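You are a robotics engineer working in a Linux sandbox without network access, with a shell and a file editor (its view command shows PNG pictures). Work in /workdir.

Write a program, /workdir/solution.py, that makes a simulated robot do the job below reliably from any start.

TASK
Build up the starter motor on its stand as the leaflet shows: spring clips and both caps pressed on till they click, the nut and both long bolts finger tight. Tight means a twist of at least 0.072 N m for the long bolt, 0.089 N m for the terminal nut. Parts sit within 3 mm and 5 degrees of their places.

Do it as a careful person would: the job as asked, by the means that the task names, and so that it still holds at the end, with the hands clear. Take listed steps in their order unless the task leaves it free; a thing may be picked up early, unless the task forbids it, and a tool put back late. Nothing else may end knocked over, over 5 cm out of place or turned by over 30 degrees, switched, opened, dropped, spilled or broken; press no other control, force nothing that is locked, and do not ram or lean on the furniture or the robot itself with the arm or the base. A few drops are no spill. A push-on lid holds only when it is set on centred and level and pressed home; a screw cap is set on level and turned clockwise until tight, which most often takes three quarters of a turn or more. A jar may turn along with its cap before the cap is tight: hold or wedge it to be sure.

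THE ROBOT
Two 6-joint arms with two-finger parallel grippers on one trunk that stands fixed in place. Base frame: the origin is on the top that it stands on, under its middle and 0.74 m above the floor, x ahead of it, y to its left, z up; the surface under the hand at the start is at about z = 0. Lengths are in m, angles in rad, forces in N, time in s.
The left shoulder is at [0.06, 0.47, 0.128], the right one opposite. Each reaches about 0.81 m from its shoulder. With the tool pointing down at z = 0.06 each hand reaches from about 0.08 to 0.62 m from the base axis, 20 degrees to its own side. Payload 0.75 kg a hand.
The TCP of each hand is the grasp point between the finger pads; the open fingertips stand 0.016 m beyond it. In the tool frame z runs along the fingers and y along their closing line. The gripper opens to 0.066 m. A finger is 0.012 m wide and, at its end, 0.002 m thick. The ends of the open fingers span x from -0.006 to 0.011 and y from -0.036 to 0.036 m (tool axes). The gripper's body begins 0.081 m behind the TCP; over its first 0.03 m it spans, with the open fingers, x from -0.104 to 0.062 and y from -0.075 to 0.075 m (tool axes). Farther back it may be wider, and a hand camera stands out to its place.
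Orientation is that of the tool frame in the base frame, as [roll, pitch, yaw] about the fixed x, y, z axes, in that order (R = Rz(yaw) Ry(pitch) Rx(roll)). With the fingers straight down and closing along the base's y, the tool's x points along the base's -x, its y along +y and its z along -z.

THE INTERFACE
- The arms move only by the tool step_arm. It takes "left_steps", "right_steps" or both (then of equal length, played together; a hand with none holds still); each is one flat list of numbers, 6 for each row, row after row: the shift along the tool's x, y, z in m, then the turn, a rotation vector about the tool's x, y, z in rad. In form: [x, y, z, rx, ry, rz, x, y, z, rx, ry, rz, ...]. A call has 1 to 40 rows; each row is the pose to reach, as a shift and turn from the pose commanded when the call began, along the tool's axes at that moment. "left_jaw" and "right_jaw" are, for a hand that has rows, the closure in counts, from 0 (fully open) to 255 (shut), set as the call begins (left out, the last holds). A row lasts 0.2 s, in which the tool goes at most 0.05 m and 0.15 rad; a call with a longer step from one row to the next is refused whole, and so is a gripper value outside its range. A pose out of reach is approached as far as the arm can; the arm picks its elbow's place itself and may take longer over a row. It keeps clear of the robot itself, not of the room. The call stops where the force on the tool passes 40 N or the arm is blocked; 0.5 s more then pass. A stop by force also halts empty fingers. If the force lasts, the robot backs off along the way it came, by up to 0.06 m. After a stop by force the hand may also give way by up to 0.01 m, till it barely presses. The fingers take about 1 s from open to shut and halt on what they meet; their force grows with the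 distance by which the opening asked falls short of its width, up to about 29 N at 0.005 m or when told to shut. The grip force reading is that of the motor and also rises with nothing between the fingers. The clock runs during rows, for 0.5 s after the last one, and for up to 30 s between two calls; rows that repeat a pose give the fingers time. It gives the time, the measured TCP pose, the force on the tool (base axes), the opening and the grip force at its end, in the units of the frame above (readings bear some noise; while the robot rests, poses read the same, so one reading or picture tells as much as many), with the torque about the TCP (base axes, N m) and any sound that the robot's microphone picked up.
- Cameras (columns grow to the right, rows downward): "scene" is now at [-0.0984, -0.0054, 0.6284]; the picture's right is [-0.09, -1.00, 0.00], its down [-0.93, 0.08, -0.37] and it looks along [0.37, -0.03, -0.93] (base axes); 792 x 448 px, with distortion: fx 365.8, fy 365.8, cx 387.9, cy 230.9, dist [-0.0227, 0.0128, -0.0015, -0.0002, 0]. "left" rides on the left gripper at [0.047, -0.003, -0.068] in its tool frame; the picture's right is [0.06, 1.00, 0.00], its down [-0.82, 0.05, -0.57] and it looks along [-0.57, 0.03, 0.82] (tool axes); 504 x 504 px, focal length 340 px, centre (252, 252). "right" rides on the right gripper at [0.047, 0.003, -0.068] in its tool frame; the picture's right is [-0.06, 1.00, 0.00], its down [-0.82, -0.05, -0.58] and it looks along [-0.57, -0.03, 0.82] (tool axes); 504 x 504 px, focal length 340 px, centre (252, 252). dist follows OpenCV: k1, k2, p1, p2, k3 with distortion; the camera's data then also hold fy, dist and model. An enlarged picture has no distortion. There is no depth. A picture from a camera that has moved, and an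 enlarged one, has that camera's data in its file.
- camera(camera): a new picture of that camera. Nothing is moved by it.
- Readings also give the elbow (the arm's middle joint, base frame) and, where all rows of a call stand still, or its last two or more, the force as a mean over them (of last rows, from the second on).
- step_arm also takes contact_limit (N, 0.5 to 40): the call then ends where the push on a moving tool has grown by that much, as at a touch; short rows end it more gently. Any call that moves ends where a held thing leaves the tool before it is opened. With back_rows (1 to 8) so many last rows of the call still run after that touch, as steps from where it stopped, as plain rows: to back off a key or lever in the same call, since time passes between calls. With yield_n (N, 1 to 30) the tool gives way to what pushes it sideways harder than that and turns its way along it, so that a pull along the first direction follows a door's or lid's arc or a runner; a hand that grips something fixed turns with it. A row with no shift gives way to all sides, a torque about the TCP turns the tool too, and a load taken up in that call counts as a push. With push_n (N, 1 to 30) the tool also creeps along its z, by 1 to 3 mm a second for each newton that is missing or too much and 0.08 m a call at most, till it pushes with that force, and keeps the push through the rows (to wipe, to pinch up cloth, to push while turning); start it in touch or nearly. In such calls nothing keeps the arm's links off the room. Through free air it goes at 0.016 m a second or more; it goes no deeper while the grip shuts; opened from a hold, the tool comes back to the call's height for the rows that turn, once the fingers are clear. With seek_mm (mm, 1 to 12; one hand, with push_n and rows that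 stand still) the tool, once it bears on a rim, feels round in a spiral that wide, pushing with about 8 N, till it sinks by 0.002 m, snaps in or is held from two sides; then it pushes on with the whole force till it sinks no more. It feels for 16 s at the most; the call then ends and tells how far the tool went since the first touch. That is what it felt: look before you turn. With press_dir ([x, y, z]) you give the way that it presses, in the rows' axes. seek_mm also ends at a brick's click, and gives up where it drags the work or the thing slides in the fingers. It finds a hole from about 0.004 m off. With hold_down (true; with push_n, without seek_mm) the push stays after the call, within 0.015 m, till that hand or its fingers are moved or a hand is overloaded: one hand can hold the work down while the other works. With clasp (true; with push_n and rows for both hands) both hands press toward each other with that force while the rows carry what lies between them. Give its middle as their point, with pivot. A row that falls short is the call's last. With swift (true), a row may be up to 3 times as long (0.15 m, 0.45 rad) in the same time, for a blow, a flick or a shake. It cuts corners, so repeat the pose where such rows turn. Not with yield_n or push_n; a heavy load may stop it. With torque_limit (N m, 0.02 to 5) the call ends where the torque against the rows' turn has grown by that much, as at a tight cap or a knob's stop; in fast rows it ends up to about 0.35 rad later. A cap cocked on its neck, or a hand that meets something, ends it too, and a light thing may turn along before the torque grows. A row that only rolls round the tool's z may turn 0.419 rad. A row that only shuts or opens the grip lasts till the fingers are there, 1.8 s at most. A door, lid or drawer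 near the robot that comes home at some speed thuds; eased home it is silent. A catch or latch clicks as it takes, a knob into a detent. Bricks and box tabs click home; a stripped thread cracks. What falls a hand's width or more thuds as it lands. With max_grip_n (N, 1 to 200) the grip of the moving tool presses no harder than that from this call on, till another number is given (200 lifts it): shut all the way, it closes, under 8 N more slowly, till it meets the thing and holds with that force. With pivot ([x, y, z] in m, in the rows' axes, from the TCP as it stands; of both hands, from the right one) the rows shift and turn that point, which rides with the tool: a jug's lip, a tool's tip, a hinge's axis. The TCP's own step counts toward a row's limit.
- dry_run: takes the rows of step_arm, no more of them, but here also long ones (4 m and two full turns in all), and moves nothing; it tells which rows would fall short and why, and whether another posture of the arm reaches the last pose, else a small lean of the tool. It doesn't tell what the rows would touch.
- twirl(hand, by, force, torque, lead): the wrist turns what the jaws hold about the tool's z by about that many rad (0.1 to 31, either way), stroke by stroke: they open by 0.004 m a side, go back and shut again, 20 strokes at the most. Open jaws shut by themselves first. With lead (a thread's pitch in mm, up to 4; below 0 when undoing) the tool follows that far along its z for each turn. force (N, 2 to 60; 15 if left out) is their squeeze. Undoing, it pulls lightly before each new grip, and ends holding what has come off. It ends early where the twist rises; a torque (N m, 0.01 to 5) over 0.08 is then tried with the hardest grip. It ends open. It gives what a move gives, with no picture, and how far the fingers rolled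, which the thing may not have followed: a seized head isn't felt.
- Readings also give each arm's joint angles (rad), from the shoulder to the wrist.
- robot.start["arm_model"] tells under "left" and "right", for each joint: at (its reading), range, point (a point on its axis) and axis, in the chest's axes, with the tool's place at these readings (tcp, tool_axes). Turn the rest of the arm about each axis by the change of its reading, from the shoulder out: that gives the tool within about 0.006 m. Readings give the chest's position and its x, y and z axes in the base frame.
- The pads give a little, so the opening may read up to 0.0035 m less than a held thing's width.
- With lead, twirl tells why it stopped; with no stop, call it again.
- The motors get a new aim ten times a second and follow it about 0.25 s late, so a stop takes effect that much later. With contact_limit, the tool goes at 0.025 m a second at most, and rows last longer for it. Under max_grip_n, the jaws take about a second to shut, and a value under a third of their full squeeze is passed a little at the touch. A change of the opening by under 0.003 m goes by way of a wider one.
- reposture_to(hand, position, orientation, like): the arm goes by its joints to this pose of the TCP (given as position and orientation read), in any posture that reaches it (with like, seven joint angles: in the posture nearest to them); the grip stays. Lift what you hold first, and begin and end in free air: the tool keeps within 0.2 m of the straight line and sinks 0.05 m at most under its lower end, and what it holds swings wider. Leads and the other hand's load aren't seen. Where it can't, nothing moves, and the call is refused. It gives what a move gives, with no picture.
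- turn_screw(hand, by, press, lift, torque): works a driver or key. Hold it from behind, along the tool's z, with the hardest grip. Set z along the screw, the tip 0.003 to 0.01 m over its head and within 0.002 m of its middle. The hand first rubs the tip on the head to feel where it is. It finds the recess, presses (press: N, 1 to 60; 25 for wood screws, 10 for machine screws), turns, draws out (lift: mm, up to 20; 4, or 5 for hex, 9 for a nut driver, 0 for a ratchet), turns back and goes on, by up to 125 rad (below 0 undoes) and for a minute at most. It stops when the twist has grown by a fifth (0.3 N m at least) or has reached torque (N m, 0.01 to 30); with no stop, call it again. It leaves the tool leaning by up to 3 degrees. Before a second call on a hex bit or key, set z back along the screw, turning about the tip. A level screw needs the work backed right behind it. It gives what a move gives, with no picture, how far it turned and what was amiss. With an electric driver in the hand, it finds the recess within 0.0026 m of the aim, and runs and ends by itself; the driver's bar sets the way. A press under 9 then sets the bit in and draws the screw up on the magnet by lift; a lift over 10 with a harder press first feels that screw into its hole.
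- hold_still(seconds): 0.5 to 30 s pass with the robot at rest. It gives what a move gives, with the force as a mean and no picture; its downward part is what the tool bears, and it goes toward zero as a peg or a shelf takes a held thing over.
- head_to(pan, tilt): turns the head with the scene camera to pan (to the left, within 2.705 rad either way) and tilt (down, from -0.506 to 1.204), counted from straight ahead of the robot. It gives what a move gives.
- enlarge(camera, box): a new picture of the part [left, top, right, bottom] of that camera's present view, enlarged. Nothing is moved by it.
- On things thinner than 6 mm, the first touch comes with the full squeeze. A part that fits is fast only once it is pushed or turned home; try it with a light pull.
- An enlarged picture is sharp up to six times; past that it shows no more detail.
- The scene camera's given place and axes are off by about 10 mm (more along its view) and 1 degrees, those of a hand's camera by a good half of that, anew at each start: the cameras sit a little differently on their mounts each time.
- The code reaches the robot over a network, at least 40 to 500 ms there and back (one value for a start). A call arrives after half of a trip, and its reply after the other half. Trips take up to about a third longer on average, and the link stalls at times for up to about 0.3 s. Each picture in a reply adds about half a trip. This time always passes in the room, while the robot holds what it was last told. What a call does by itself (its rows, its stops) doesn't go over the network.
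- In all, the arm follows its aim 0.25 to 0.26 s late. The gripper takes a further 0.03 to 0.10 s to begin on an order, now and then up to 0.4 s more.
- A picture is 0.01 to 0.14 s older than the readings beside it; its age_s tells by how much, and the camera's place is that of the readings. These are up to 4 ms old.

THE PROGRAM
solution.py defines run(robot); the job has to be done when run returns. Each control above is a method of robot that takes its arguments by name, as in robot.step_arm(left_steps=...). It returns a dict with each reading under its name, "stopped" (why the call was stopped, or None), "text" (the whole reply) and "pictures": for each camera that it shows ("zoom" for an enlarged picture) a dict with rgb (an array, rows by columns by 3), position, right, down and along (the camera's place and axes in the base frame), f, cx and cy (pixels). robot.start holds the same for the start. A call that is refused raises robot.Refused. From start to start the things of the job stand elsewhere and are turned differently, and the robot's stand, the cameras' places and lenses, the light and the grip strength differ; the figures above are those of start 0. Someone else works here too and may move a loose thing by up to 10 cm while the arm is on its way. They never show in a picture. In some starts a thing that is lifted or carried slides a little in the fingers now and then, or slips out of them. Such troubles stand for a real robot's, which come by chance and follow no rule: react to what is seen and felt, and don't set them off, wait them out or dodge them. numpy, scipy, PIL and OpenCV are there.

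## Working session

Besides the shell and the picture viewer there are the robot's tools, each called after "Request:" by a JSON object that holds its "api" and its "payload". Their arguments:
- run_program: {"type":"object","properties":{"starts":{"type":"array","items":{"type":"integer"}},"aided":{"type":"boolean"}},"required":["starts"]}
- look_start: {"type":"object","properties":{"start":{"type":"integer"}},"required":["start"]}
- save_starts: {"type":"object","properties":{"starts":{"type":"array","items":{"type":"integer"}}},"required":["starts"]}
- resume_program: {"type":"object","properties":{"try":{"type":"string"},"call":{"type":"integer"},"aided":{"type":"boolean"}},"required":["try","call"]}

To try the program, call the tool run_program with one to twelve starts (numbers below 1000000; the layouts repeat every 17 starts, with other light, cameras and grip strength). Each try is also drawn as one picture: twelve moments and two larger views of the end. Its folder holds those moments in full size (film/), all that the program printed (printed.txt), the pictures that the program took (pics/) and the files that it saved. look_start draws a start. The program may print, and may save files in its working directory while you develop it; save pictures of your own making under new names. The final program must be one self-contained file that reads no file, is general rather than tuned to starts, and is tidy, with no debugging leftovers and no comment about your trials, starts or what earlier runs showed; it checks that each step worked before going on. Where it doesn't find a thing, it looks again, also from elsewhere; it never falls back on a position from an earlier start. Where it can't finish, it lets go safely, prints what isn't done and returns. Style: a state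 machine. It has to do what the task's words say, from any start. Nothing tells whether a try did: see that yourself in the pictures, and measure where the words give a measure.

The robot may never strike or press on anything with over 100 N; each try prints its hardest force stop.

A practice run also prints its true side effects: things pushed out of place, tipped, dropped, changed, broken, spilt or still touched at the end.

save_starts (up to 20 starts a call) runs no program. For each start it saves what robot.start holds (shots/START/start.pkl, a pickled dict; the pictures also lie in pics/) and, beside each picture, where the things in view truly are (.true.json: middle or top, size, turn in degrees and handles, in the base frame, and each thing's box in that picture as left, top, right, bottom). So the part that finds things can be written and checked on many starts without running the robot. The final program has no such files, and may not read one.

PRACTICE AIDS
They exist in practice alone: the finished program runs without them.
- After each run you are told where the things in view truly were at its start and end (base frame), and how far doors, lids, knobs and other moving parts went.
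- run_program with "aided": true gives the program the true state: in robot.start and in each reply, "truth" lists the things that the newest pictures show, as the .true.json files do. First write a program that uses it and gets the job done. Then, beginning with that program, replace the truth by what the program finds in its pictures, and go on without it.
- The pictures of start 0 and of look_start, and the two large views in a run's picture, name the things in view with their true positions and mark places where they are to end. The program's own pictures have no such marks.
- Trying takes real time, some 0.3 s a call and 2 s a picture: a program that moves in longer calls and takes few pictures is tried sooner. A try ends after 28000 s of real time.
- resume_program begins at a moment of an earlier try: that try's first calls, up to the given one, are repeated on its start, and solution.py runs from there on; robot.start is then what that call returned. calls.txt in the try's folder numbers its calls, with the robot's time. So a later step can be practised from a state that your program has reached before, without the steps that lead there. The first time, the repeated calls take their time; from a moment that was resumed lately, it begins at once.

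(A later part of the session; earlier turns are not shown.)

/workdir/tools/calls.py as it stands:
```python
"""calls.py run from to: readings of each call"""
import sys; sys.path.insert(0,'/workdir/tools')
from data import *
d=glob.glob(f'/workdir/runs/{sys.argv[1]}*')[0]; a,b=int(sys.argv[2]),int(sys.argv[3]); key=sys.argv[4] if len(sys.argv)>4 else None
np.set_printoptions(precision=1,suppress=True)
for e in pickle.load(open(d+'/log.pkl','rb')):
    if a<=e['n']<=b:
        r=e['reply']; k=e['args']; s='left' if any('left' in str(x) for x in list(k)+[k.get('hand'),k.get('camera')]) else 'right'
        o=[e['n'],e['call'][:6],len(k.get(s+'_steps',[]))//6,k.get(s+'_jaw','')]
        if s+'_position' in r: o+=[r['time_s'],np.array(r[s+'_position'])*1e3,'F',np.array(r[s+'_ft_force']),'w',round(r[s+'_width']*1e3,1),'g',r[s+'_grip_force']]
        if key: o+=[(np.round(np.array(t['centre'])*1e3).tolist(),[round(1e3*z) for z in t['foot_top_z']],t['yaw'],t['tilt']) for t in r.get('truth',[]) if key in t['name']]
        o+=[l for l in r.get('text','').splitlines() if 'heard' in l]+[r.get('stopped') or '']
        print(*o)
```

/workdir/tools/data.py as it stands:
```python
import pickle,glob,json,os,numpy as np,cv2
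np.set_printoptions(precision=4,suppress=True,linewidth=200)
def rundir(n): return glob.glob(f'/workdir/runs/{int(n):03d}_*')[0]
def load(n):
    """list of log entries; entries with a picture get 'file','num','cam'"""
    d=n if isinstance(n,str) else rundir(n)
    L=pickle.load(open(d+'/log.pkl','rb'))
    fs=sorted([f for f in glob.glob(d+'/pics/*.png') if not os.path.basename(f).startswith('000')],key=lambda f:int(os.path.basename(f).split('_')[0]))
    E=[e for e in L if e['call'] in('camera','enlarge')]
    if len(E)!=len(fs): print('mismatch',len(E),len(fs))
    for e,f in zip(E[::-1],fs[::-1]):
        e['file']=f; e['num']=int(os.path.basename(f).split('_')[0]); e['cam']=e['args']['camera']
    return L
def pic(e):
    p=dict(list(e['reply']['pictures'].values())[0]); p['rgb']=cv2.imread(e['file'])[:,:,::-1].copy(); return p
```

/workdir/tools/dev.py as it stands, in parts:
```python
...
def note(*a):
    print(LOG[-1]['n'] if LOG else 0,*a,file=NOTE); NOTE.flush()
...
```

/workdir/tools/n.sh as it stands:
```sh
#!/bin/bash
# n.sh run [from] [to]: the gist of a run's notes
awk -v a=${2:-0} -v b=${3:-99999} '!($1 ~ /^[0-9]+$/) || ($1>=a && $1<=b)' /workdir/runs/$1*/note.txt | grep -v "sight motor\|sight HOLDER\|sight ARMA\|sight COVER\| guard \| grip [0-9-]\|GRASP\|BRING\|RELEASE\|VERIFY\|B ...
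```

```bash
cd /workdir && bash tools/n.sh 034_start117 262 290 | cut -c1-600; echo; bash tools/n.sh 034_start127 0 50 | cut -c1-500
```

```text
262 held BRUSH 0.72 34 [-0.2 0. 0.4 -0. 1.4 -0.1] | hold 3.5 [-0.1 0. 0.3 -0. 0.2 0. ] | align [-0.3 0.1 -6.2] [-0.4 0.2 0.3]
264 held BRUSH 0.72 32 [-0.3 0. 0.7 0.1 1.1 -0.1] | hold 4.3 [-0. 0. 0.3 0. 0.2 -0.1] | align [0.4 0. -0.6] [-0.4 0.2 0.1]
267 entry [-1. 0.4 -1.9]
268 stage 4.0 [-0. 0. 1.3]
269 stage 0.0 [0.2 -0. -0.8]
273 sight BRUSH 0.52 148 [-1.8 -0.2 9.2 0.6 0.7 1.6] | verify felt [-0.1 0.1 0.9 -0.1 -0.2 -179.9] seen [-0. 0.4 5.8 0.7 -0. -178.6] | [512s] INSPECT
275 inspected 0.6 64 [-0.5 -1.1 -9.4 0.8 1.8 7.3] | inspected 0.6 147 [3.4 -10.8 15.6 13.9 3.4 2.9] | [517s] PLAN
279 grips -26.8 right 2.0 66.0 True
281 sight BRUSH 0.45 80 [-4.8 -2.4 0.7 0.1 1.8 5. ] | part [5.2 1.6 0.2 -0.1 -1.2 -5.3] [17.6 18.4 139.4] 47
284 lowered [0.6 -0.1 -2.5]
285 grasped 11.8 | trouble the fingers missed the brush | [562s] RECOVER
289 [566s] INSPECT

 | [0s] PREPARE
5 [7s] SURVEY
8 survey [] | [7s] CHOOSE drive pinion
10 fingers fingers 0.93 111 [-3.7 3.8 -0.8 0.1 0.1 0.6]
12 fingers fingers 0.88 110 [-0.2 3.6 -5.7 0.2 0.1 0.7]
19 [40s] EXAMINE | [40s] PLAN
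20 grips 13.5 left 0.0 40 True
22 sight PINION 0.48 323 [1.9 -1.4 0.9 -0.1 -0.1 1.3] | part [2. -1.4 0.1 -0. -0. 0. ] [59.8 154.6 0.1] 0
25 lowered [0.7 1.7 -1.2]
26 grasped 18.0
27 [52s] SIZE_UP
28 held PINION 0.66 209 [0.8 0.1 1.1 -0.1 -0.3 0. ] | hold 2.6 [0.8 0.1 0.9 -0.1 -0.2 0. ]
30 held PINION 0.63 209 [-0.3 0.1 0.2 -0. 0.3 -0. ] | hold 0.3 [-0.1 0. 0. 0. 0.1 -0. ] | align [2.3 -0.4 -1.7] [-0.3 -0.3 0. ]
31 entry [-0.4 0.1 0.7]
32 stage 43.5 [-0.3 -0.8 0.8]
33 stage 37.3 [0.8 -0.1 -0.3]
34 stage 31.1 [0.7 -0.9 0.1]
35 stage 24.9 [-0.6 0.9 -1.5]
36 stage 18.6 [-0.5 -0.6 1.1]
37 stage 12.4 [-0.5 -0.2 0.9]
38 stage 6.2 [-1. 0.2 0.1]
39 stage 0.0 [-1.2 -0.2 0. ]
43 sight PINION 0.65 285 [0. 0.1 -0.6 0.1 -0.6 -0. ] | verify felt [1.1 0.2 -0.1 -0.1 -0.3 -30. ] seen [-0. 0.1 -0.6 -0.1 -0.6 -30. ] | [69s] CHOOSE centre plate | [69s] EXAMINE | [69s] PLAN
44 grips 13.5 left 0.0 41 True
46 sight PLATE 0.4 405 [4.9 -1.5 0.5 0.1 -0. 0.8] | trouble the centre plate is not where it was | [75s] RECOVER
50 [78s] SURVEY
```

```bash
cd /workdir && sed -n 1,40p tools/show.py; awk '$1>=10 && $1<=20' runs/034_start127/note.txt | cut -c1-200; python tools/show.py 034_start117 273 274 275 --cols 3
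```

```text
"""show.py run calls... [--sc 2] [--crop 400] [--only NAME] [--raw]: pictures with the fits drawn in"""
import sys; sys.path.insert(0,'/workdir/tools')
from lib import *
def opt(a,name,default,f=float):
    if name in a: i=a.index(name); v=f(a[i+1]); del a[i:i+2]; return v
    return default
def shape_of(f):
    if f['shape'] is not None: s=Shape(); s.__dict__.update(f['shape']); return s
    return globals()[f['name']]
def others_of(f): return [(globals()[o] if isinstance(o,str) else fingers(o),U,g) for o,U,g in f['others']]
def fits(d): return pickle.load(open(d+'/fits.pkl','rb'))
def rd(r): return glob.glob(f'/workdir/runs/{r}*')[0]
if __name__=='__main__':
    a=sys.argv[1:]; sc=opt(a,'--sc',1.0); crop=opt(a,'--crop',None,int); only=opt(a,'--only',None,str); cols=opt(a,'--cols',3,int); raw='--raw' in a; a=[x for x in a if x!='--raw']
    ims=[]
    for x in a:
        if '_' in x: d=rd(x); L={e['n']:e for e in load(d)}; F=fits(d); continue
        n=int(x); v=View(pic(L[n])); ff=[f for f in F if f['n']==n and (only is None or f['name']==only)]
        im=cv2.resize(v.rgb[:,:,::-1],None,fx=sc,fy=sc,interpolation=cv2.INTER_CUBIC).copy(); c=None
        for k,f in enumerate(ff):
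            v.T=f['cam']; t=Trace(v,shape_of(f),f['fit']['T'],others_of(f))
            if c is None and len(t.pixels): c=t.pixels.mean(0)*sc
            for p in t.pixels*(not raw):
                q=np.round((p+0.5)*sc-0.5).astype(int); im[q[1]:q[1]+1+(sc>1.9),q[0]:q[0]+1+(sc>1.9)]=[(0,255,255),(255,0,255),(255,255,0),(0,255,0)][k%4]
        if crop:
            c=np.array([252,270])*sc if c is None else c; x0,y0=np.clip(c-crop/2,0,np.array(im.shape[1::-1])-crop).astype(int); im=im[y0:y0+crop,x0:x0+crop].copy()
        cv2.putText(im,str(n),(3,14),0,0.45,(255,255,255),1); ims.append(im)
    sheet(ims,min(cols,len(ims)))
10     fingers fingers 0.93 111 [-3.7  3.8 -0.8  0.1  0.1  0.6] ± [0.1 0.1 0.2 0.2 0.2]
10     sight motor 0.7 960 [ 2.2 -6.4 -3.  -0.2 -1.8 -0.6] ± [0.1 0.2 0.4 0.1 0.1]
12     fingers fingers 0.88 110 [-0.2  3.6 -5.7  0.2  0.1  0.7] ± [0.1 0.1 0.2 0.2 0.2]
12     sight motor 0.64 846 [ 1.   0.3 -0.8  0.  -0.2  0.2] ± [0.2 0.3 0.3 0.1 0.1]
14     sight motor 0.7 885 [ 1.3 -1.   0.3 -0.  -0.2  0. ] ± [0.1 0.1 0.4 0.1 0.1]
17     sight motor 0.68 889 [ 0.2  0.6 -0.6 -0.  -0.  -0. ] ± [0.2 0.2 0.3 0.1 0.1]
19     sight motor 0.65 748 [-0.8  1.  -0.6  0.3  0.   0. ] ± [0.2 0.2 0.2 0.1 0.1]
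19 [40s] EXAMINE 
19 [40s] PLAN 
20   guard every row is in reach
20   grips 13.5 left 0.0 40 True
20 [40s] APPROACH Traceback (most recent call last):
  File "/workdir/tools/show.py", line 18, in <module>
    n=int(x); v=View(pic(L[n])); ff=[f for f in F if f['n']==n and (only is None or f['name']==only)]
                     ~~~^^^^^^
  File "/workdir/tools/data.py", line 15, in pic
    p=dict(list(e['reply']['pictures'].values())[0]); p['rgb']=cv2.imread(e['file'])[:,:,::-1].copy(); return p
           ~~~~~~~~~~~~~~~~~~~~~~~~~~~~~~~~~~~~~^^^
IndexError: list index out of range
```

```bash
cd /workdir && python tools/calls.py 034_start117 270 290 | cut -c1-160; python tools/show.py 034_start117 273 275 281 --cols 3 --sc 1.5 --crop 420
```

```text
270 step_a 1  508.7 [205.8  17.1 173. ] F [-0.7 -4.  -3.6] w 6.7 g 31.0 
271 step_a 1 190 510.3 [205.9  17.4 172.6] F [ 4.2 16.4  5.4] w 16.9 g 0.1 
272 step_a 5  512.1 [205.9  17.6 207. ] F [ -6.4 -22.6 -10.4] w 16.9 g 0.1 
273 camera 0  
274 step_a 12 0 516.8 [231.9   0.8 226.7] F [ 8.6 21.2  6.5] w 66.2 g 0.1 
275 camera 0  
276 dry_ru 8  
277 dry_ru 8  
278 step_a 16  550.8 [ 218.7 -335.3  288.5] F [5.5 6.6 7. ] w 66.2 g 0.1 
279 dry_ru 8  
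280 step_a 12 0 555.1 [208.1  16.  203. ] F [ -6.2 -23.1  -8.4] w 66.2 g 0.0 
281 camera 0  
282 step_a 4  557.6 [208.6  21.1 176.3] F [ 8.2 25.3  6.7] w 66.2 g 0.1 
283 step_a 3  559.0 [210.2  20.2 168.3] F [1.4 7.4 2. ] w 66.2 g 0.0 
284 step_a 3  560.5 [208.6  21.  166.2] F [ 3.7 11.   6.6] w 66.2 g 0.1 
285 step_a 1 255 562.0 [209.8  20.2 165. ] F [2.3 8.1 0.9] w 11.8 g 30.7 
286 camera 0  
287 step_a 1 163 564.0 [209.8  20.2 165. ] F [ 3.4 15.5  4.5] w 23.8 g 0.2 
288 step_a 7  566.3 [209.7  20.5 213.9] F [ -4.1 -17.1  -5.9] w 23.8 g 0.0 
289 camera 0  
290 step_a 16 0 571.0 [232.2   0.9 226.6] F [ 6.2 17.9  5.7] w 65.5 g 0.0 
```

View /tmp/a.png

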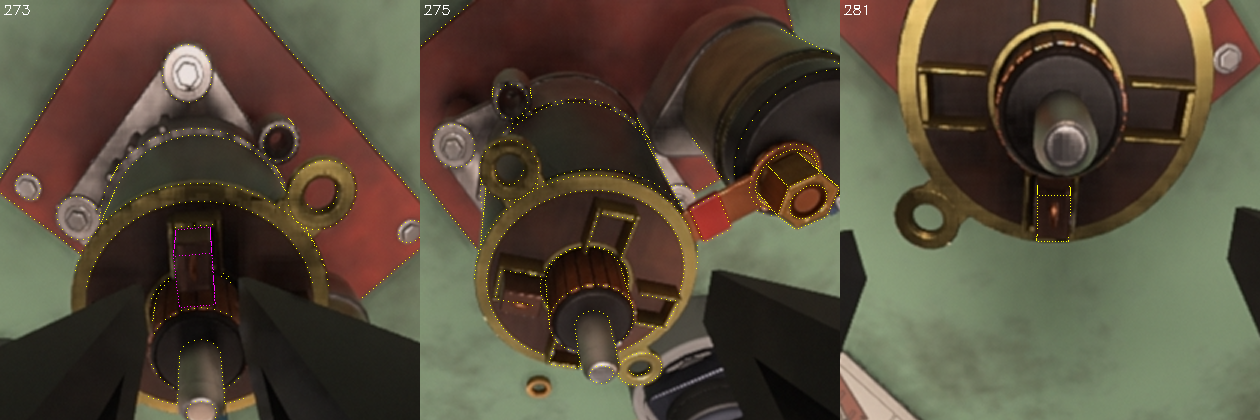

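```bash
cd /workdir && bash tools/n.sh 034_start127 46 110 | cut -c1-330 | grep -v stage; python tools/show.py 034_start127 22 46 --cols 3 --sc 1.2
```

```text
46 sight PLATE 0.4 405 [4.9 -1.5 0.5 0.1 -0. 0.8] | trouble the centre plate is not where it was | [75s] RECOVER
50 [78s] SURVEY
54 survey [] | [80s] CHOOSE centre plate | [80s] EXAMINE | [80s] PLAN
55 grips 13.5 left 0.0 41 True
57 sight PLATE 0.41 411 [4.2 -1.6 0.7 0.1 -0.1 -2.9] | trouble the centre plate is not where it was | [94s] RECOVER
61 [97s] SURVEY
65 survey [] | [99s] CHOOSE centre plate | [99s] EXAMINE | [99s] PLAN
66 grips 13.5 left 0.0 41 True
68 sight PLATE 0.37 400 [5.7 -1.9 -0. 0. -0.2 -7.9] | trouble the centre plate is not where it was | [113s] RECOVER
72 [116s] SURVEY
76 survey [] | [118s] CHOOSE centre plate | [118s] EXAMINE | [118s] PLAN
77 grips 13.5 left 0.0 41 True
79 sight PLATE 0.43 416 [4. -1.1 0.6 0.1 -0.1 2.1] | part [3.6 -1.1 0.1 0. -0. 0. ] [140.2 250.3 0.1] 2
82 lowered [-0.4 -0.5 -0.8]
83 grasped 18.4
84 [139s] SIZE_UP
85 held PLATE 0.58 298 [-0. 0. 1.6 -0.3 -0.2 -0. ] | hold 3.4 [-0. -0.1 1.4 -0.3 -0.2 -0. ]
87 held PLATE 0.61 297 [-0. 0.1 0.1 0. -0.1 0. ] | hold 0.4 [-0. 0. 0. 0. -0. 0.] | align [0.9 -0.7 -2.8] [-0.3 -0.2 0.1]
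89 entry [-0.2 -0.4 1.1]
94 sight PLATE 0.55 369 [-0.4 0.2 -0.6 -0.2 0.1 -0. ] | verify felt [0.1 -0.3 0.8 -0.5 0.2 29.7] seen [-0.4 -0. -0.6 -0.2 0.1 29.7] | [150s] CHOOSE field housing | [150s] EXAMINE | [150s] PLAN
95 grips 13.5 left 0.0 30 True
97 sight HOUSING 0.4 247 [2. -1.8 0.2 0. -0.3 -3.5] | trouble the field housing is not where it was | [155s] RECOVER
101 [158s] SURVEY
105 survey [] | [160s] CHOOSE field housing | [160s] EXAMINE
107 lies 0/-137:0.74x317 89/13:0.24x219 89/-122:0.30x252 0/-138:0.75x317 | sight HOUSING 0.74 317 [-0.1 -0. -0.7 0.2 -0.2 -0.7] | part [0. 0. 0. 0. 0. 0.] [-27.4 147.7 -0.1] 3 | [172s] PLAN
108 grips 13.5 left 0.1 30 True
110 sight HOUSING 0.32 249 [1.5 -1.2 0.2 0.3 -0.2 2.8] | trouble the field housing is not where it was | [178s] RECOVER
```

View /tmp/a.png

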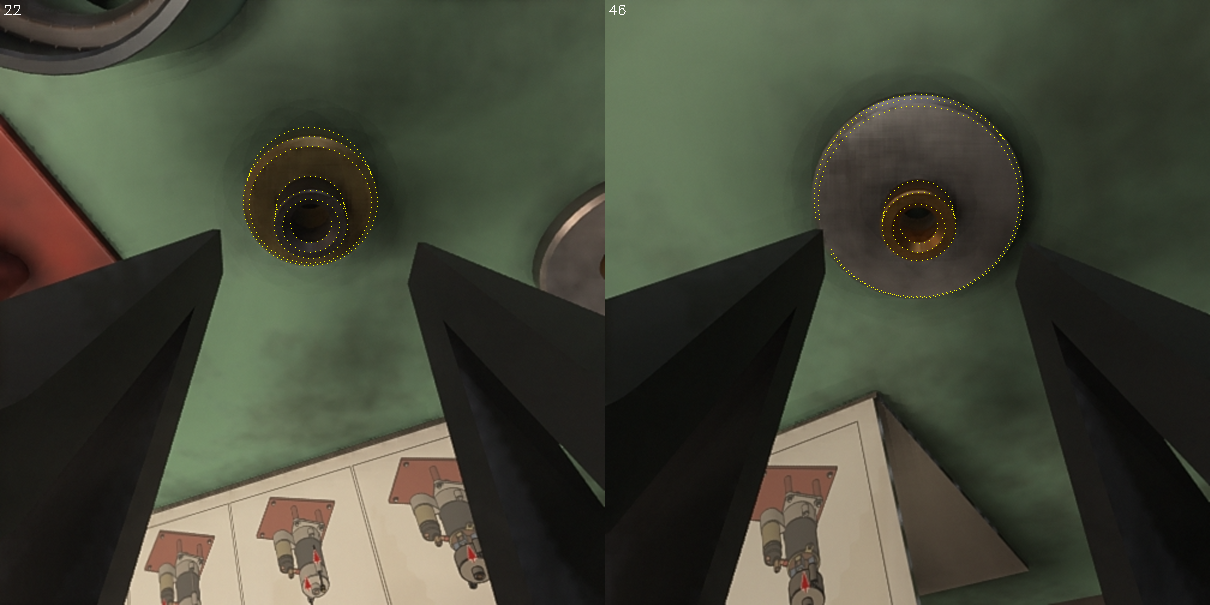

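```bash
cd /workdir && cat tools/lib.py | head -30; cat tools/data.py; grep -n "fits" tools/*.py | grep -v "^tools/show" | head -12; grep -h "not where it was" runs/03[0-4]*/note.txt | wc -l; for d in runs/02[5-9]* runs/03[0-4]*; do [ -f $d/note.txt ] && grep -B1 "not where it was" $d/note.txt | grep sight | awk -v d=$(basename $d) '{print d,$1,$3,$4,$5}'; done | column -c 200
```

```text
"""offline access to the sources"""
import glob,sys
sys.path.insert(0,'/workdir/tools')
from data import *
for _f in sorted(glob.glob('/workdir/src/[0-6]*.py')):
    exec(compile(open(_f).read(),_f,'exec'))
def overlay(view,items,sc=1,crop=None,label=None):
    im=cv2.resize(view.rgb[:,:,::-1],None,fx=sc,fy=sc,interpolation=cv2.INTER_CUBIC).copy()
    cols=[(0,255,255),(255,0,255),(255,255,0),(0,255,0),(0,128,255)]
    allp=[]
    for k,it in enumerate(items):
        sh,T=it[:2]; t=Trace(view,sh,T,it[2] if len(it)>2 else ())
        for p in t.pixels:
            q=(p+0.5)*sc-0.5; x,y=int(round(q[0])),int(round(q[1])); im[y:y+1+(sc>1.9),x:x+1+(sc>1.9)]=cols[k%5]
        allp.append(t.pixels)
    if crop is not None:
        c=(np.vstack(allp[:1]).mean(0)*sc).astype(int) if len(allp[0]) else np.array(im.shape[1::-1])//2
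        x=int(np.clip(c[0]-crop//2,0,max(0,im.shape[1]-crop))); y=int(np.clip(c[1]-crop//2,0,max(0,im.shape[0]-crop))); im=im[y:y+crop,x:x+crop].copy()
    if label: cv2.putText(im,str(label),(3,14),0,0.45,(255,255,255),1)
    return im
def sheet(ims,cols,out='/tmp/a.png'):
    h=max(i.shape[0] for i in ims); w=max(i.shape[1] for i in ims); rows=(len(ims)+cols-1)//cols
    W=np.zeros((h*rows,w*cols,3),np.uint8)
    for k,i in enumerate(ims): W[(k//cols)*h:(k//cols)*h+i.shape[0],(k%cols)*w:(k%cols)*w+i.shape[1]]=i
    cv2.imwrite(out,W)
def tw(T): 
    t=twist(T); return np.r_[t[:3],np.degrees(t[3:])].round(2)
import pickle,glob,json,os,numpy as np,cv2
np.set_printoptions(precision=4,suppress=True,linewidth=200)
def rundir(n): return glob.glob(f'/workdir/runs/{int(n):03d}_*')[0]
def load(n):
    """list of log entries; entries with a picture get 'file','num','cam'"""
    d=n if isinstance(n,str) else rundir(n)
    L=pickle.load(open(d+'/log.pkl','rb'))
    fs=sorted([f for f in glob.glob(d+'/pics/*.png') if not os.path.basename(f).startswith('000')],key=lambda f:int(os.path.basename(f).split('_')[0]))
    E=[e for e in L if e['call'] in('camera','enlarge')]
    if len(E)!=len(fs): print('mismatch',len(E),len(fs))
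    for e,f in zip(E[::-1],fs[::-1]):
        e['file']=f; e['num']=int(os.path.basename(f).split('_')[0]); e['cam']=e['args']['camera']
    return L
def pic(e):
    p=dict(list(e['reply']['pictures'].values())[0]); p['rgb']=cv2.imread(e['file'])[:,:,::-1].copy(); return p
tools/dev.py:51:        view,kind,fits=a; note('    lies',*[f"{round(np.degrees(tilt_of(f.T)))}/{round(np.degrees(np.arctan2(f.T[1,2],f.T[0,2])))}:{f.score:.2f}x{f.count}" for f in fits])
tools/dev.py:71:def save(): pickle.dump(LOG,open('log.pkl','wb')); pickle.dump(SERVO,open('servo.pkl','wb')); pickle.dump(FITS,open('fits.pkl','wb')); pickle.dump(CK,open('ck.pkl','wb'))
tools/final.py:11:The head's camera finds the stand and the loose parts. Each hand's camera then fits edge models to the part,
tools/held_ev.py:7:    L={e['n']:e for e in load(d)}; F=[f for f in pickle.load(open(d+'/fits.pkl','rb')) if f['what']=='held']
tools/held_set.py:9:    L={e['n']:e for e in load(d)}; F=[f for f in pickle.load(open(d+'/fits.pkl','rb')) if f['what']=='held']
tools/held_try.py:10:    fits = [locate([view], kind.shape, h['hold'], cov, others) for cov in (firm, slid)]
tools/held_try.py:11:    fits.append(locate([view], kind.shape, h['gripped'], slid, others, [pinch @ pose(turn=turn) @ inv(pinch) for turn in swings]))
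tools/held_try.py:12:    fit = fits[np.argmax([fit.score for fit in fits] - np.array([0, 0.04, 0.08]))]
tools/held_try.py:24:    fits=[locate([view], kind.shape, h['hold'], cov, others) for cov in (doubt+slid/25,slid)]
tools/held_try.py:25:    fits.append(locate([view], kind.shape, h['hold'], slid, others, [pinch @ pose(turn=turn) @ inv(pinch) for turn in swings]))
tools/held_try.py:26:    k=np.argmax([f.score-i*MARGIN/np.sqrt(fits[0].count+1) for i,f in enumerate(fits)]); fit=fits[k]
tools/held_try.py:27:    h['note']='/'.join(f'{f.score:.2f}' for f in fits)+f'x{fits[0].count}:{k}'
31bash: column: command not found
```

```bash
cd /workdir && sed -n 1,50p tools/dev.py | cut -c1-260; for d in runs/02[5-9]* runs/03[0-4]*; do [ -f $d/note.txt ] && grep -B1 "not where it was" $d/note.txt | grep sight | awk -v d=$(basename $d) '{printf "%s:%s %s %s %s; ", d,$1,$3,$4,$5}'; done
```

```text
# ---------------------------------------------------------------- development only
import pickle, time, traceback, io, base64, zlib
np.set_printoptions(precision=1,suppress=True,linewidth=200)
LOG=[]; FITS=[]; SERVO=[]; CK={}; NOTE=open('note.txt','w'); CTX={'job':None,'t':0}
NAMES={id(v):k for k,v in list(globals().items()) if isinstance(v,(Shape,Kind))}
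def note(*a):
    print(LOG[-1]['n'] if LOG else 0,*a,file=NOTE); NOTE.flush()
def tw(T):
    t=twist(T); return np.r_[t[:3],np.degrees(t[3:])].round(2)
class Rec:
    def __init__(s,robot,n=0): s.r=robot; s.start=robot.start; s.n=n; s.Refused=robot.Refused; s.keep('start',{},robot.start)
    def keep(s,name,k,r):
        e={a:b for a,b in r.items() if a not in('pictures','arm_model')}
        e['pictures']={c:{a:b for a,b in p.items() if a!='rgb'} for c,p in r.get('pictures',{}).items()}
        CTX['t']=r.get('time_s',CTX['t'])
        if 'truth' in r: CTX['truth']=r['truth']
        LOG.append(dict(n=s.n,call=name,args=dict(k),reply=e,wall=time.time()))
    def __getattr__(s,name):
        def f(**k):
            s.n+=1
            r=getattr(s.r,name)(**k); s.keep(name,k,r)
            if r.get('stopped'): note('STOPPED',name,r['stopped'])
            odd=[l for l in r.get('text','').splitlines() if not l.startswith(('stopped','left_','right_','time_s','chest','head pan','left joints','right joints','stops so','every row','taken'))]
            if odd and name not in('camera','enlarge','dry_run'): note('  said:',' | '.join(odd)[:400])
            return r
        return f
def fmt(x):
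    if isinstance(x,np.ndarray): return str(tw(x) if x.shape==(4,4) else x)
    if isinstance(x,(float,np.floating)): return f'{x:.1f}'
    if isinstance(x,list): return str([getattr(k,'name',k) for k in x])
    return str(x)
def truth_of(job,T):
    """nearest true thing, in the stand's frame of this run"""
    if not CTX.get('truth'): return ''
    W=job.table.stand@inv(flat(185.5,5))
    t=min(CTX['truth'],key=lambda t:np.linalg.norm(apply(W,(t['centre'][0]*1e3,t['centre'][1]*1e3,t['foot_top_z'][0]*1e3))-T[:3,3]))
    return f"TRUE {t['name'][-8:]} {np.array(t['centre'][:2])*1e3-(185.5,5)} z{[round(1e3*z) for z in t['foot_top_z']]} yaw {t['yaw']} tilt {t['tilt']}"
def log(what,who,*a):
    if what in('sight','held','fingers'):
        view,shape,fit,others=a; nm=NAMES.get(id(shape),'fingers' if what=='fingers' else 'motor')
        FITS.append(dict(n=LOG[-1]['n'],what=what,name=nm,cam=view.T.copy(),shape=shape if nm in('motor','fingers') else None,fit=dict(fit.__dict__),others=[(NAMES.get(id(o),who.width),U,g) for o,U,g in others]))
        if FITS[-1]['shape'] is not None: FITS[-1]['shape']=dict(shape.__dict__)
        d=inv(fit.prior)@fit.T
        note('   ',what,nm,round(fit.score,2),fit.count,tw(d),'±',np.sqrt(np.diag(fit.doubt))[:5]*[1,1,1,57,57] if fit.doubt is not None else '')
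    elif what=='trouble':
        note(' ',what,a[0])
        if not isinstance(a[0],Trouble): note('CRASH',traceback.format_exc()); print('CRASH',traceback.format_exc()[-400:])
    elif what=='lies':
029_start52:65 HOUSING 0.02 248; 029_start63:139 HOLDER 0.06 457; 030_start70:65 HOUSING 0.18 204; 030_start70:75 HOUSING 0.18 255; 030_start70:85 HOUSING 0.18 204; 030_start70:95 HOUSING 0.18 147; 030_start70:105 HOUSING 0.19 254; 030_start70:115 HOUSING 0.18 147; 030_start70:136 HOUSING 0.21 149; 030_start70:157 HOUSING 0.19 253; 030_start70:178 HOUSING 0.16 153; 030_start70:199 HOUSING 0.21 148; 030_start70:220 HOUSING 0.16 318; 030_start70:241 HOUSING 0.14 219; 030_start70:262 HOUSING 0.17 204; 030_start71:48 PLATE 0.04 401; 030_start75:51 PLATE 0.04 409; 031_start83:148 HOLDER 0.04 479; 031_start85:162 NUT 0.01 226; 031_start91:22 PINION 0.01 325; 031_start93:46 PLATE 0.4 419; 032_start94:270 BRUSH 0.4 91; 032_start94:301 BRUSH 0.41 78; 032_start97:22 PINION 0.01 321; 032_start97:839 GREY_CAP 0.42 140; 034_start109:65 HOUSING 0.06 250; 034_start121:489 COVER 0.07 628; 034_start122:22 PINION 0.02 321; 034_start127:46 PLATE 0.4 405; 034_start127:57 PLATE 0.41 411; 034_start127:68 PLATE 0.37 400; 034_start127:97 HOUSING 0.4 247; 034_start127:110 HOUSING 0.32 249; 
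```

```bash
cd /workdir && cat > /tmp/sc.py <<'E'
import glob,re,collections,numpy as np
S=collections.defaultdict(list); V=collections.defaultdict(list); H=collections.defaultdict(list); M=[]
for d in sorted(glob.glob('runs/02[6-9]*')+glob.glob('runs/03[0-4]*')):
    try: L=open(d+'/note.txt').read().splitlines()
    except: continue
    for a,b in zip(L,L[1:]):
        m=re.match(r'(\d+) +sight (\w+) ([\d.]+) (\d+)',a)
        if m and m[2]=='motor': M.append((float(m[3]),int(m[4]),d[5:],m[1]))
        if m and ' part ' in b: S[m[2]].append((float(m[3]),int(m[4]),d[5:],m[1]))
        if m and ' verify ' in b: V[m[2]].append((float(m[3]),int(m[4]),d[5:],m[1]))
        m=re.match(r'(\d+) +held (\w+) ([\d.]+) (\d+)',a)
        if m: H[m[2]].append((float(m[3]),int(m[4]),d[5:],m[1]))
for n,D in (('loose',S),('verify',V),('held',H),('motor',{'m':M})):
    print(n)
    for k,v in D.items():
        v.sort(); s=np.array([x[0] for x in v]); print(' ',k,len(v),'cnt',int(np.median([x[1] for x in v])),np.percentile(s,[5,25,50]).round(2),[f'{x[0]}@{x[2][:3]}_{x[2][9:]}:{x[3]}' for x in v[:4]])
E
python /tmp/sc.py
```

```text
loose
  HOUSING 71 cnt 245 [0.58 0.66 0.7 ] ['0.48@026_33:320', '0.54@029_63:65', '0.56@032_107:67', '0.58@026_33:342']
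  NUT 71 cnt 217 [0.52 0.58 0.6 ] ['0.51@028_50:22', '0.52@031_83:194', '0.52@029_64:167', '0.52@032_97:198']
  BRUSH 318 cnt 125 [0.57 0.66 0.71] ['0.42@034_117:361', '0.44@034_117:329', '0.45@034_117:345', '0.45@034_117:281']
  CLIP 304 cnt 210 [0.56 0.62 0.65] ['0.48@032_97:518', '0.5@028_50:819', '0.5@032_97:537', '0.5@032_97:556']
  RED_CAP 52 cnt 123 [0.67 0.69 0.72] ['0.63@031_82:693', '0.66@028_46:1097', '0.67@031_85:709', '0.67@032_97:819']
  PINION 82 cnt 322 [0.55 0.59 0.63] ['0.48@034_127:22', '0.49@034_117:22', '0.53@032_107:22', '0.54@029_63:22']
  PLATE 46 cnt 408 [0.53 0.59 0.63] ['0.43@034_127:79', '0.5@031_93:57', '0.53@034_125:46', '0.53@029_63:46']
  ARMATURE 45 cnt 294 [0.51 0.53 0.56] ['0.5@034_122:120', '0.5@031_82:100', '0.51@032_94:102', '0.51@034_123:108']
  HOLDER 46 cnt 476 [0.64 0.67 0.7 ] ['0.56@032_107:142', '0.61@034_117:136', '0.64@028_35:289', '0.65@034_125:140']
  COLLAR 44 cnt 177 [0.58 0.68 0.72] ['0.56@031_89:479', '0.57@034_125:414', '0.58@034_123:489', '0.59@034_117:570']
  COVER 45 cnt 698 [0.55 0.59 0.61] ['0.47@032_107:460', '0.54@034_109:525', '0.55@034_124:466', '0.55@034_118:508']
  BOLT 92 cnt 153 [0.56 0.6  0.64] ['0.53@034_123:636', '0.54@032_94:556', '0.54@030_71:490', '0.54@032_97:641']
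  GREY_CAP 40 cnt 139 [0.5  0.53 0.56] ['0.47@034_128:713', '0.48@034_126:753', '0.5@032_83:769', '0.5@029_63:718']
verify
  HOUSING 46 cnt 246 [0.65 0.68 0.72] ['0.6@030_67:84', '0.65@032_107:87', '0.65@032_94:87', '0.66@028_50:248']
  PINION 46 cnt 288 [0.59 0.64 0.66] ['0.57@029_63:43', '0.58@034_117:44', '0.59@028_50:208', '0.6@032_107:45']
  PLATE 46 cnt 360 [0.52 0.56 0.59] ['0.51@034_126:63', '0.52@034_125:60', '0.52@030_78:66', '0.53@032_98:64']
  ARMATURE 45 cnt 258 [0.49 0.53 0.55] ['0.46@034_117:132', '0.48@030_71:151', '0.49@032_97:149', '0.5@032_88:146']
  HOLDER 45 cnt 430 [0.59 0.63 0.65] ['0.53@032_107:166', '0.59@034_117:160', '0.59@029_63:173', '0.59@034_124:162']
  NUT 57 cnt 216 [0.49 0.53 0.55] ['0.48@029_52:237', '0.48@030_79:234', '0.49@028_35:414', '0.49@034_125:183']
  BRUSH 180 cnt 110 [0.57 0.63 0.68] ['0.48@034_117:474', '0.5@032_94:391', '0.52@034_117:273', '0.53@032_88:305']
  CLIP 180 cnt 210 [0.48 0.53 0.57] ['0.41@028_46:792', '0.44@034_123:444', '0.45@032_94:504', '0.45@032_101:411']
  COLLAR 43 cnt 128 [0.48 0.55 0.59] ['0.41@034_124:463', '0.46@034_125:432', '0.47@034_117:590', '0.52@032_107:457']
  COVER 43 cnt 639 [0.53 0.56 0.59] ['0.52@032_107:483', '0.53@029_63:529', '0.53@034_121:523', '0.54@034_117:613']
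  BOLT 98 cnt 141 [0.49 0.56 0.6 ] ['0.44@032_94:587', '0.47@028_47:873', '0.48@029_63:692', '0.48@028_46:1012']
  RED_CAP 39 cnt 123 [0.67 0.7  0.71] ['0.66@031_85:729', '0.66@032_88:715', '0.67@034_121:774', '0.67@031_91:681']
  GREY_CAP 39 cnt 139 [0.5  0.55 0.59] ['0.42@034_122:776', '0.49@032_88:738', '0.5@032_101:782', '0.53@034_117:840']
held
  HOUSING 142 cnt 174 [0.54 0.62 0.64] ['0.51@030_78:75', '0.52@032_107:73', '0.53@034_123:78', '0.53@031_89:73']
  NUT 192 cnt 119 [0.47 0.52 0.54] ['0.43@030_71:191', '0.43@032_88:185', '0.44@032_104:211', '0.45@034_127:234']
  BRUSH 456 cnt 37 [0.55 0.65 0.72] ['0.47@034_127:322', '0.47@034_123:291', '0.48@032_101:286', '0.49@032_104:345']
  CLIP 474 cnt 159 [0.53 0.59 0.63] ['0.48@032_94:494', '0.49@032_97:567', '0.5@032_94:450', '0.5@034_122:417']
  RED_CAP 101 cnt 72 [0.5  0.59 0.65] ['0.4@032_94:746', '0.47@034_121:759', '0.47@034_122:726', '0.49@034_121:761']
  PINION 103 cnt 230 [0.55 0.59 0.62] ['0.54@032_107:28', '0.54@028_50:193', '0.54@028_35:190', '0.55@034_117:28']
  PLATE 97 cnt 303 [0.54 0.58 0.61] ['0.49@034_125:52', '0.5@032_107:54', '0.54@034_124:52', '0.54@031_83:56']
  ARMATURE 108 cnt 301 [0.44 0.47 0.51] ['0.39@030_79:110', '0.4@034_117:105', '0.41@032_83:109', '0.42@029_63:106']
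  HOLDER 106 cnt 425 [0.55 0.58 0.61] ['0.49@032_107:150', '0.53@029_63:160', '0.54@034_125:148', '0.54@028_35:297']
  COLLAR 121 cnt 136 [0.54 0.6  0.65] ['0.46@032_107:446', '0.48@032_107:448', '0.51@034_127:497', '0.53@029_63:493']
  COVER 103 cnt 543 [0.56 0.62 0.65] ['0.53@030_75:528', '0.53@032_107:466', '0.55@034_124:472', '0.55@032_107:469']
  BOLT 209 cnt 152 [0.65 0.71 0.74] ['0.63@034_127:633', '0.63@034_127:635', '0.63@034_109:558', '0.63@031_82:522']
  GREY_CAP 109 cnt 101 [0.57 0.62 0.66] ['0.52@032_83:775', '0.53@029_63:728', '0.56@034_125:695', '0.56@032_94:768']
motor
  m 3035 cnt 758 [0.47 0.54 0.6 ] ['0.4@032_94:289', '0.41@032_94:380', '0.41@031_83:365', '0.41@034_122:315']
```

```bash
cd /workdir && sed -n 1,75p src/55_table.py; grep -n "class Step" -A45 src/35_parts.py | cut -c1-140; grep -n "rests" src/35_parts.py | cut -c1-170; grep -h inspected runs/02[6-9]*/note.txt runs/03*/note.txt | cut -c1-70 | head -60
```

```text
# ---------------------------------------------------------------- what lies where

@dataclass(eq=False)
class Part:
    kind: Kind
    T: np.ndarray


def apart(part, other):
    """Below 0 where two sightings lie too near each other to be two things."""
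    distance = np.linalg.norm((part.kind.ground(part.T) - other.kind.ground(other.T))[:2, 3])
    return distance - part.kind.radius - 0.3 * other.kind.radius


class Table:
    """Keeps track of the stand, of the parts on it and of the loose ones."""

    def __init__(self, robot):
        self.robot, self.room = robot, Room()
        self.stand, self.rack, self.fitted, self.loose = None, None, {}, []
        self.refuted = []           # sightings that a closer look did not bear out
        self.correction, self.eye = np.eye(4), None
        self.clicks = 0             # heard since the last part was fitted, less those that came undone
        self.room.put("table", np.eye(4), [(0, 0, 900, 900, 0, 0)])
        self.room.put("wall", np.eye(4), [(0, 856, 900, 200, 0, 900)])
        socket = [(0, 0, 0, 0, 50, 47), (0, 0, 27, 27, 8, 64), (0, 0, 0, 0, 33, 100), (0, 0, 23, 23, 0, 120)]
        self.room.put("pole", np.eye(4), socket + [(0.36 * (150 - z), 0, 0, 0, 23, z) for z in range(150, 600, 30)])
        self.feet = {"left": flat(60, 470), "right": flat(60, -470)}
        self.plates = list(product(self.feet, range(0, 180, 45)))
        for side, T in self.feet.items():
            self.room.put(side, T, [(0, 0, 0, 0, 66, 80), (0, 0, 0, 0, 42, 430), (-120, 0, 40, 40, 15, 80)])
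        for side, turn in self.plates:
            self.room.put((side, turn), self.feet[side] @ flat(0, 0, 0, np.radians(turn)), [(0, 0, 102, 42, 0, 10)])

    def put(self, part, T):
        part.T, kind = T, part.kind
        if tilt_of(T) < 0.6:
            self.room.put(part, flat(*T[:3, 3], yaw_of(T)), kind.blocks)
        else:
            half, top = kind.height / 2 * np.sin(tilt_of(T)), apply(T, kind.outside)[:, 2].max()
            self.room.put(part, kind.ground(T) @ flat(0, 0, 0, np.arctan2(T[1, 2], T[0, 2])), [(0, 0, half, 0, kind.radius, top)])

    def forget(self, part):
        self.room.things.pop(part, None)
        self.loose = [other for other in self.loose if other is not part]

    def base_of(self, step):
        """The fitted part that gives this step's part its place."""
        return next((part for part in self.fitted.values() if part.kind is step.on), None)

    def seat(self, step):
        base = self.base_of(step).T if step.on else self.stand
        return flat(*base[:3, 3], yaw_of(base)) @ flat(*step.seat)

    def screens(self, part, but=None):
        """The things near a part that may hide some of it."""
        things = [(other.kind.shape, other.T) for other in [*self.loose, *self.fitted.values()] if other not in (part, but)]
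        things += [(STAND, self.stand), (RACK, self.rack)]
        return [(shape, T, -0.2) for shape, T in things if np.linalg.norm((T - part.T)[:2, 3]) < 130] + self.feet_near(part.T, 170)

    def feet_near(self, T, distance):
        return [(FOOT, U, -0.2) for U in self.feet.values() if np.linalg.norm((T - U)[:2, 3]) < distance]

    def has_room(self, part):
        """Whether a part can be where it seems to be; it may lie partly under the plate at an arm's foot."""
        T = part.kind.ground(part.T)
        gap = self.room.gap(T[None, :3, 3] + (0, 0, 3), ("table", *self.plates))
        return gap > 0.3 * part.kind.radius and not self.feet_near(T, 85 if part.kind is holder else 100)

    def motor(self):
        """The stand with all that is fitted to it, as one shape in the stand's frame."""
        shape = Shape()
        shape.add(STAND, np.eye(4))
162:class Step:
163-    """One part of the leaflet and how it goes on."""
164-    kind: Kind
165-    on: Kind                    # the part that gives it its place; None for the stand
166-    seat: tuple                 # x, y, z and yaw on that part
167-    entry: float                # how far above its seat it may first touch
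168-    aims: tuple = ()            # the ways that the hand may face there in degrees, where not any will do
169-    proud: float = 0.0          # how far above its seat it rests before it is pressed or screwed home
170-    drop: float = 2.2           # from how far above that it finds its way alone
171-    click: bool = False
172-    torque: float = 0.0         # N m that count as tight
173-    pitch: float = 0.0
174-
175-
176-def in_boxes(kind, radius, entry, **more):
177-    """One step for each brush box; the hand looks inward, or the shaft would hide the box."""
178-    return [Step(kind, holder, (radius * np.cos(a), radius * np.sin(a), 8, a), entry, (np.degrees(a) + 180,), **more)
179-            for a in BOX_TURNS]
180-
181-
182-STEPS = [
183-    Step(pinion, None, (0, 0, 34, 0), 48),
184-    Step(plate, None, (0, 0, 77.6, 0), 5),
185-    Step(housing, None, (0, 0, 81.6, 0), 16, (-60, 0, 60)),
186-    Step(armature, None, (0, 0, 12.2, 0), 133),
187-    Step(holder, None, (0, 0, 140.8, 0), 51),
188-    Step(nut, None, (*BIG_STUD, 147.4, 0), 15, proud=5.5, drop=3.5, torque=0.089, pitch=0.9),
189-    *in_boxes(brush, 20.1, 8.5, drop=4.5),
190-    *in_boxes(clip, 21.3, 17, proud=3.5, click=True),
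191-    Step(collar, armature, (0, 0, 156.7, 0), 22, (0, -90, 180, 90), drop=4),
192-    Step(cover, holder, (0, 0, 8.3, 0), 42),
193-    *(Step(bolt, cover, (*at, -75.2, 0), 108, proud=5.2, torque=0.072, pitch=0.8) for at in EARS),
194-    Step(red_cap, None, (*SMALL_STUD, 141.3, 0), 10, proud=3.5, drop=3.8, click=True),
195-    Step(grey_cap, cover, (0, 0, 36.2, 0), 10, proud=3, click=True),
196-]
37:    rests: tuple = ()           # how it may lie when it has fallen over: its tilt and its spin in degrees
70:        for tilt, spin in self.rests:
123:        ranked, rests = [], np.array([tilt for tilt, _ in self.rests] + [0] * (not self.lean))
130:            ranked.append(((rests + 0.3 * (rests - tilt) ** 2).min() + 3 * drop + 0.5 * tight ** 2, T))
136:              rests=((66, 0), (90, 0), (126, 0), (180, 0)), belly=(23, 40, 40))
139:               rests=((90, 0),), belly=(56, 3, 9))
141:                extras=((0, 0, 0, 0, 24.5, 128), (0, 0, 0, 0, 12.5, 156)), rests=((90, 0), (78, 0)), belly=(143, 24.7, 24.7))
146:           rests=((94, 30), (180, 0)), belly=(9, 13, 15))
148:             rests=((90, 0), (90, 90), (180, 0)), belly=(10, 8, 11.7))
150:            rests=((90, 0), (90, 90), (180, 0)), belly=(13, 11.9, 16.3))
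155:            rests=((88, 0),), belly=(113, 10, 12.5))
156:red_cap = Kind("red cap", RED_CAP, 7.5, 17, (0.98, 0.04, -0.57), 15, 6.5, rests=((90, 0), (180, 0)), belly=(9.5, 15, 15))
157:grey_cap = Kind("grey cap", GREY_CAP, 13.5, 11, (0.18, 0.14, 0.0), 26.8, 2, rests=((90, 0), (180, 0)), belly=(6, 26.8, 26.8))
169:    proud: float = 0.0          # how far above its seat it rests before it is pressed or screwed home
587   inspected 0.6 201 [ -1.3  -0.2  -0.3   2.1  -2.7 177.5]
587   inspected 0.4 256 [-1.4 -0.8  3.5 -5.4  4.5 -4.1]
684   inspected 0.6 192 [ 0.  -0.1 -0.4  0.8 -2.  -1.3]
684   inspected 0.4 263 [-1.1 -1.1  3.8 -6.5  7.4  1.4]
845   inspected 0.5 452 [ 3.6 -0.5  0.1  0.4  2.2 -0.4]
845   inspected 0.5 453 [ 3.7 -0.6  0.1  0.4  2.1 -0.5]
503   inspected 0.5 204 [-1.  -0.5 -0.2  0.7  0.7 -0.4]
503   inspected 0.3 260 [-1.8 -0.3  4.5 -5.3 10.2 -6.5]
723   inspected 0.6 432 [ 0.2 -0.1  0.2 -0.9  0.5 -3. ]
723   inspected 0.6 432 [ 0.2 -0.1  0.3 -0.9  0.5 -3. ]
784   inspected 0.6 442 [  0.1   0.1   0.3   1.    0.4 179.1]
784   inspected 0.6 444 [ 0.2  0.1  0.3 -0.3  0.3 -0.6]
309   inspected 0.5 196 [-0.5 -0.1 -0.1  0.6  1.1 -0.2]
309   inspected 0.4 266 [-1.1 -0.5  3.9 -5.8  5.6 -2.9]
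339   inspected 0.5 214 [-1.1 -0.7 -0.2 -1.1  0.8  1. ]
339   inspected 0.3 279 [ 2.7 -0.5  6.2 -5.9 -7.2 88. ]
621   inspected 0.6 258 [-0.2 -0.6  3.5  0.1 -0.1 13. ]
621   inspected 0.1 288 [-0.5 -3.3  6.3 18.2 12.1 -8.5]
672   inspected 0.6 256 [-0.4  0.   0.9  0.3 -0.2 55.5]
672   inspected 0.1 256 [-2.2 -1.4  5.2 13.9 11.9 -4.8]
705   inspected 0.6 258 [-0.3 -0.8  0.2 -0.  -0.1 21.9]
705   inspected 0.1 276 [-0.5 -5.1  7.5 11.6 11.1 -3.5]
720   inspected 0.6 257 [-0.6 -0.1  0.1  0.3  0.1 19.9]
720   inspected 0.1 264 [ 0.  -0.7  3.7 15.1  8.1 20.7]
735   inspected 0.6 256 [-0.3 -0.2  0.1  0.2 -0.1 21.6]
735   inspected 0.1 285 [-0.4 -4.1  7.1 18.9 10.8 -4. ]
749   inspected 0.5 257 [-0.4 -0.4  0.2  0.1 -0.  22.6]
749   inspected 0.1 222 [ 2.6 -0.8  7.9 12.2 -7.2 31.9]
763   inspected 0.6 258 [-0.4 -0.5  0.3  0.1 -0.  22.6]
763   inspected 0.3 286 [-0.1 -1.  10.6  3.3 -0.5 25.6]
778   inspected 0.6 258 [-0.3 -0.8  0.3 -0.1 -0.1 23.2]
778   inspected 0.3 285 [ 0.4 -3.7  7.4  1.3 -0.6 43.8]
792   inspected 0.5 257 [-0.5 -0.2  0.5  0.2 -0.  23.7]
792   inspected 0.1 307 [-1.  -2.5  8.4 23.6  4.3 38.2]
807   inspected 0.5 256 [-0.3 -0.3  0.2  0.1 -0.  23.2]
807   inspected 0.1 236 [ 2.6 -1.2 11.7 10.1 -7.6 41.5]
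821   inspected 0.6 257 [-0.5 -0.6  0.1 -0.   0.1 22.6]
821   inspected 0.3 272 [-0.4  0.2  7.9  3.  -0.4 27.3]
836   inspected 0.6 256 [-0.4 -0.4  0.3  0.1 -0.  23.7]
836   inspected 0.3 275 [-0.3 -0.4  8.8  3.3 -0.8 38.5]
576   inspected 0.5 258 [-0.5 -0.2  0.2  0.3  0.3 29.6]
576   inspected 0.3 292 [ 0.4 -6.2  7.5 -0.1  0.6 50. ]
613   inspected 0.5 258 [ 0.2 -0.  -0.3  0.3 -0.1 24.1]
613   inspected 0.2 291 [ 2.1 -2.6  9.  10.7 -0.6 10.9]
644   inspected 0.5 257 [ 0.1  0.  -0.3  0.3 -0.  10.8]
644   inspected 0.3 286 [ 0.2 -0.9  9.   3.2 -0.3 32.8]
658   inspected 0.5 258 [-0.1 -0.1 -0.5  0.2  0.1 12. ]
658   inspected 0.1 287 [ 2.6 -1.1  6.4  9.7 -8.7 56.7]
672   inspected 0.5 259 [-0.2  0.1 -0.4  0.3  0.1 12.1]
672   inspected 0.3 284 [ 0.  -0.9  8.9  3.1  0.3 15. ]
703   inspected 0.5 257 [ 0.1  0.1 -0.3  0.4  0.  10.8]
703   inspected 0.3 296 [ 0.5 -1.2 11.6  3.5 -1.7 54.3]
734   inspected 0.5 258 [-0.4 -0.  -0.4  0.3  0.2  9.6]
734   inspected 0.2 311 [-0.3 -1.3  9.3  4.2 -0.9 56.2]
765   inspected 0.5 258 [-0.1 -0.2 -0.5  0.1  0.1  6.6]
765   inspected 0.3 283 [-0.4  0.2 10.6  3.8  0.7 14.6]
779   inspected 0.5 257 [-0.3  0.2 -0.3  0.4  0.2  5.8]
779   inspected 0.3 289 [ 0.1 -1.1 10.8  3.2 -1.3 52.2]
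799   inspected 0.5 257 [-0.1  0.2 -0.3  0.3  0.   6. ]
799   inspected 0.3 286 [ 0.3 -1.1 10.5  3.1 -1.4 53.2]
```

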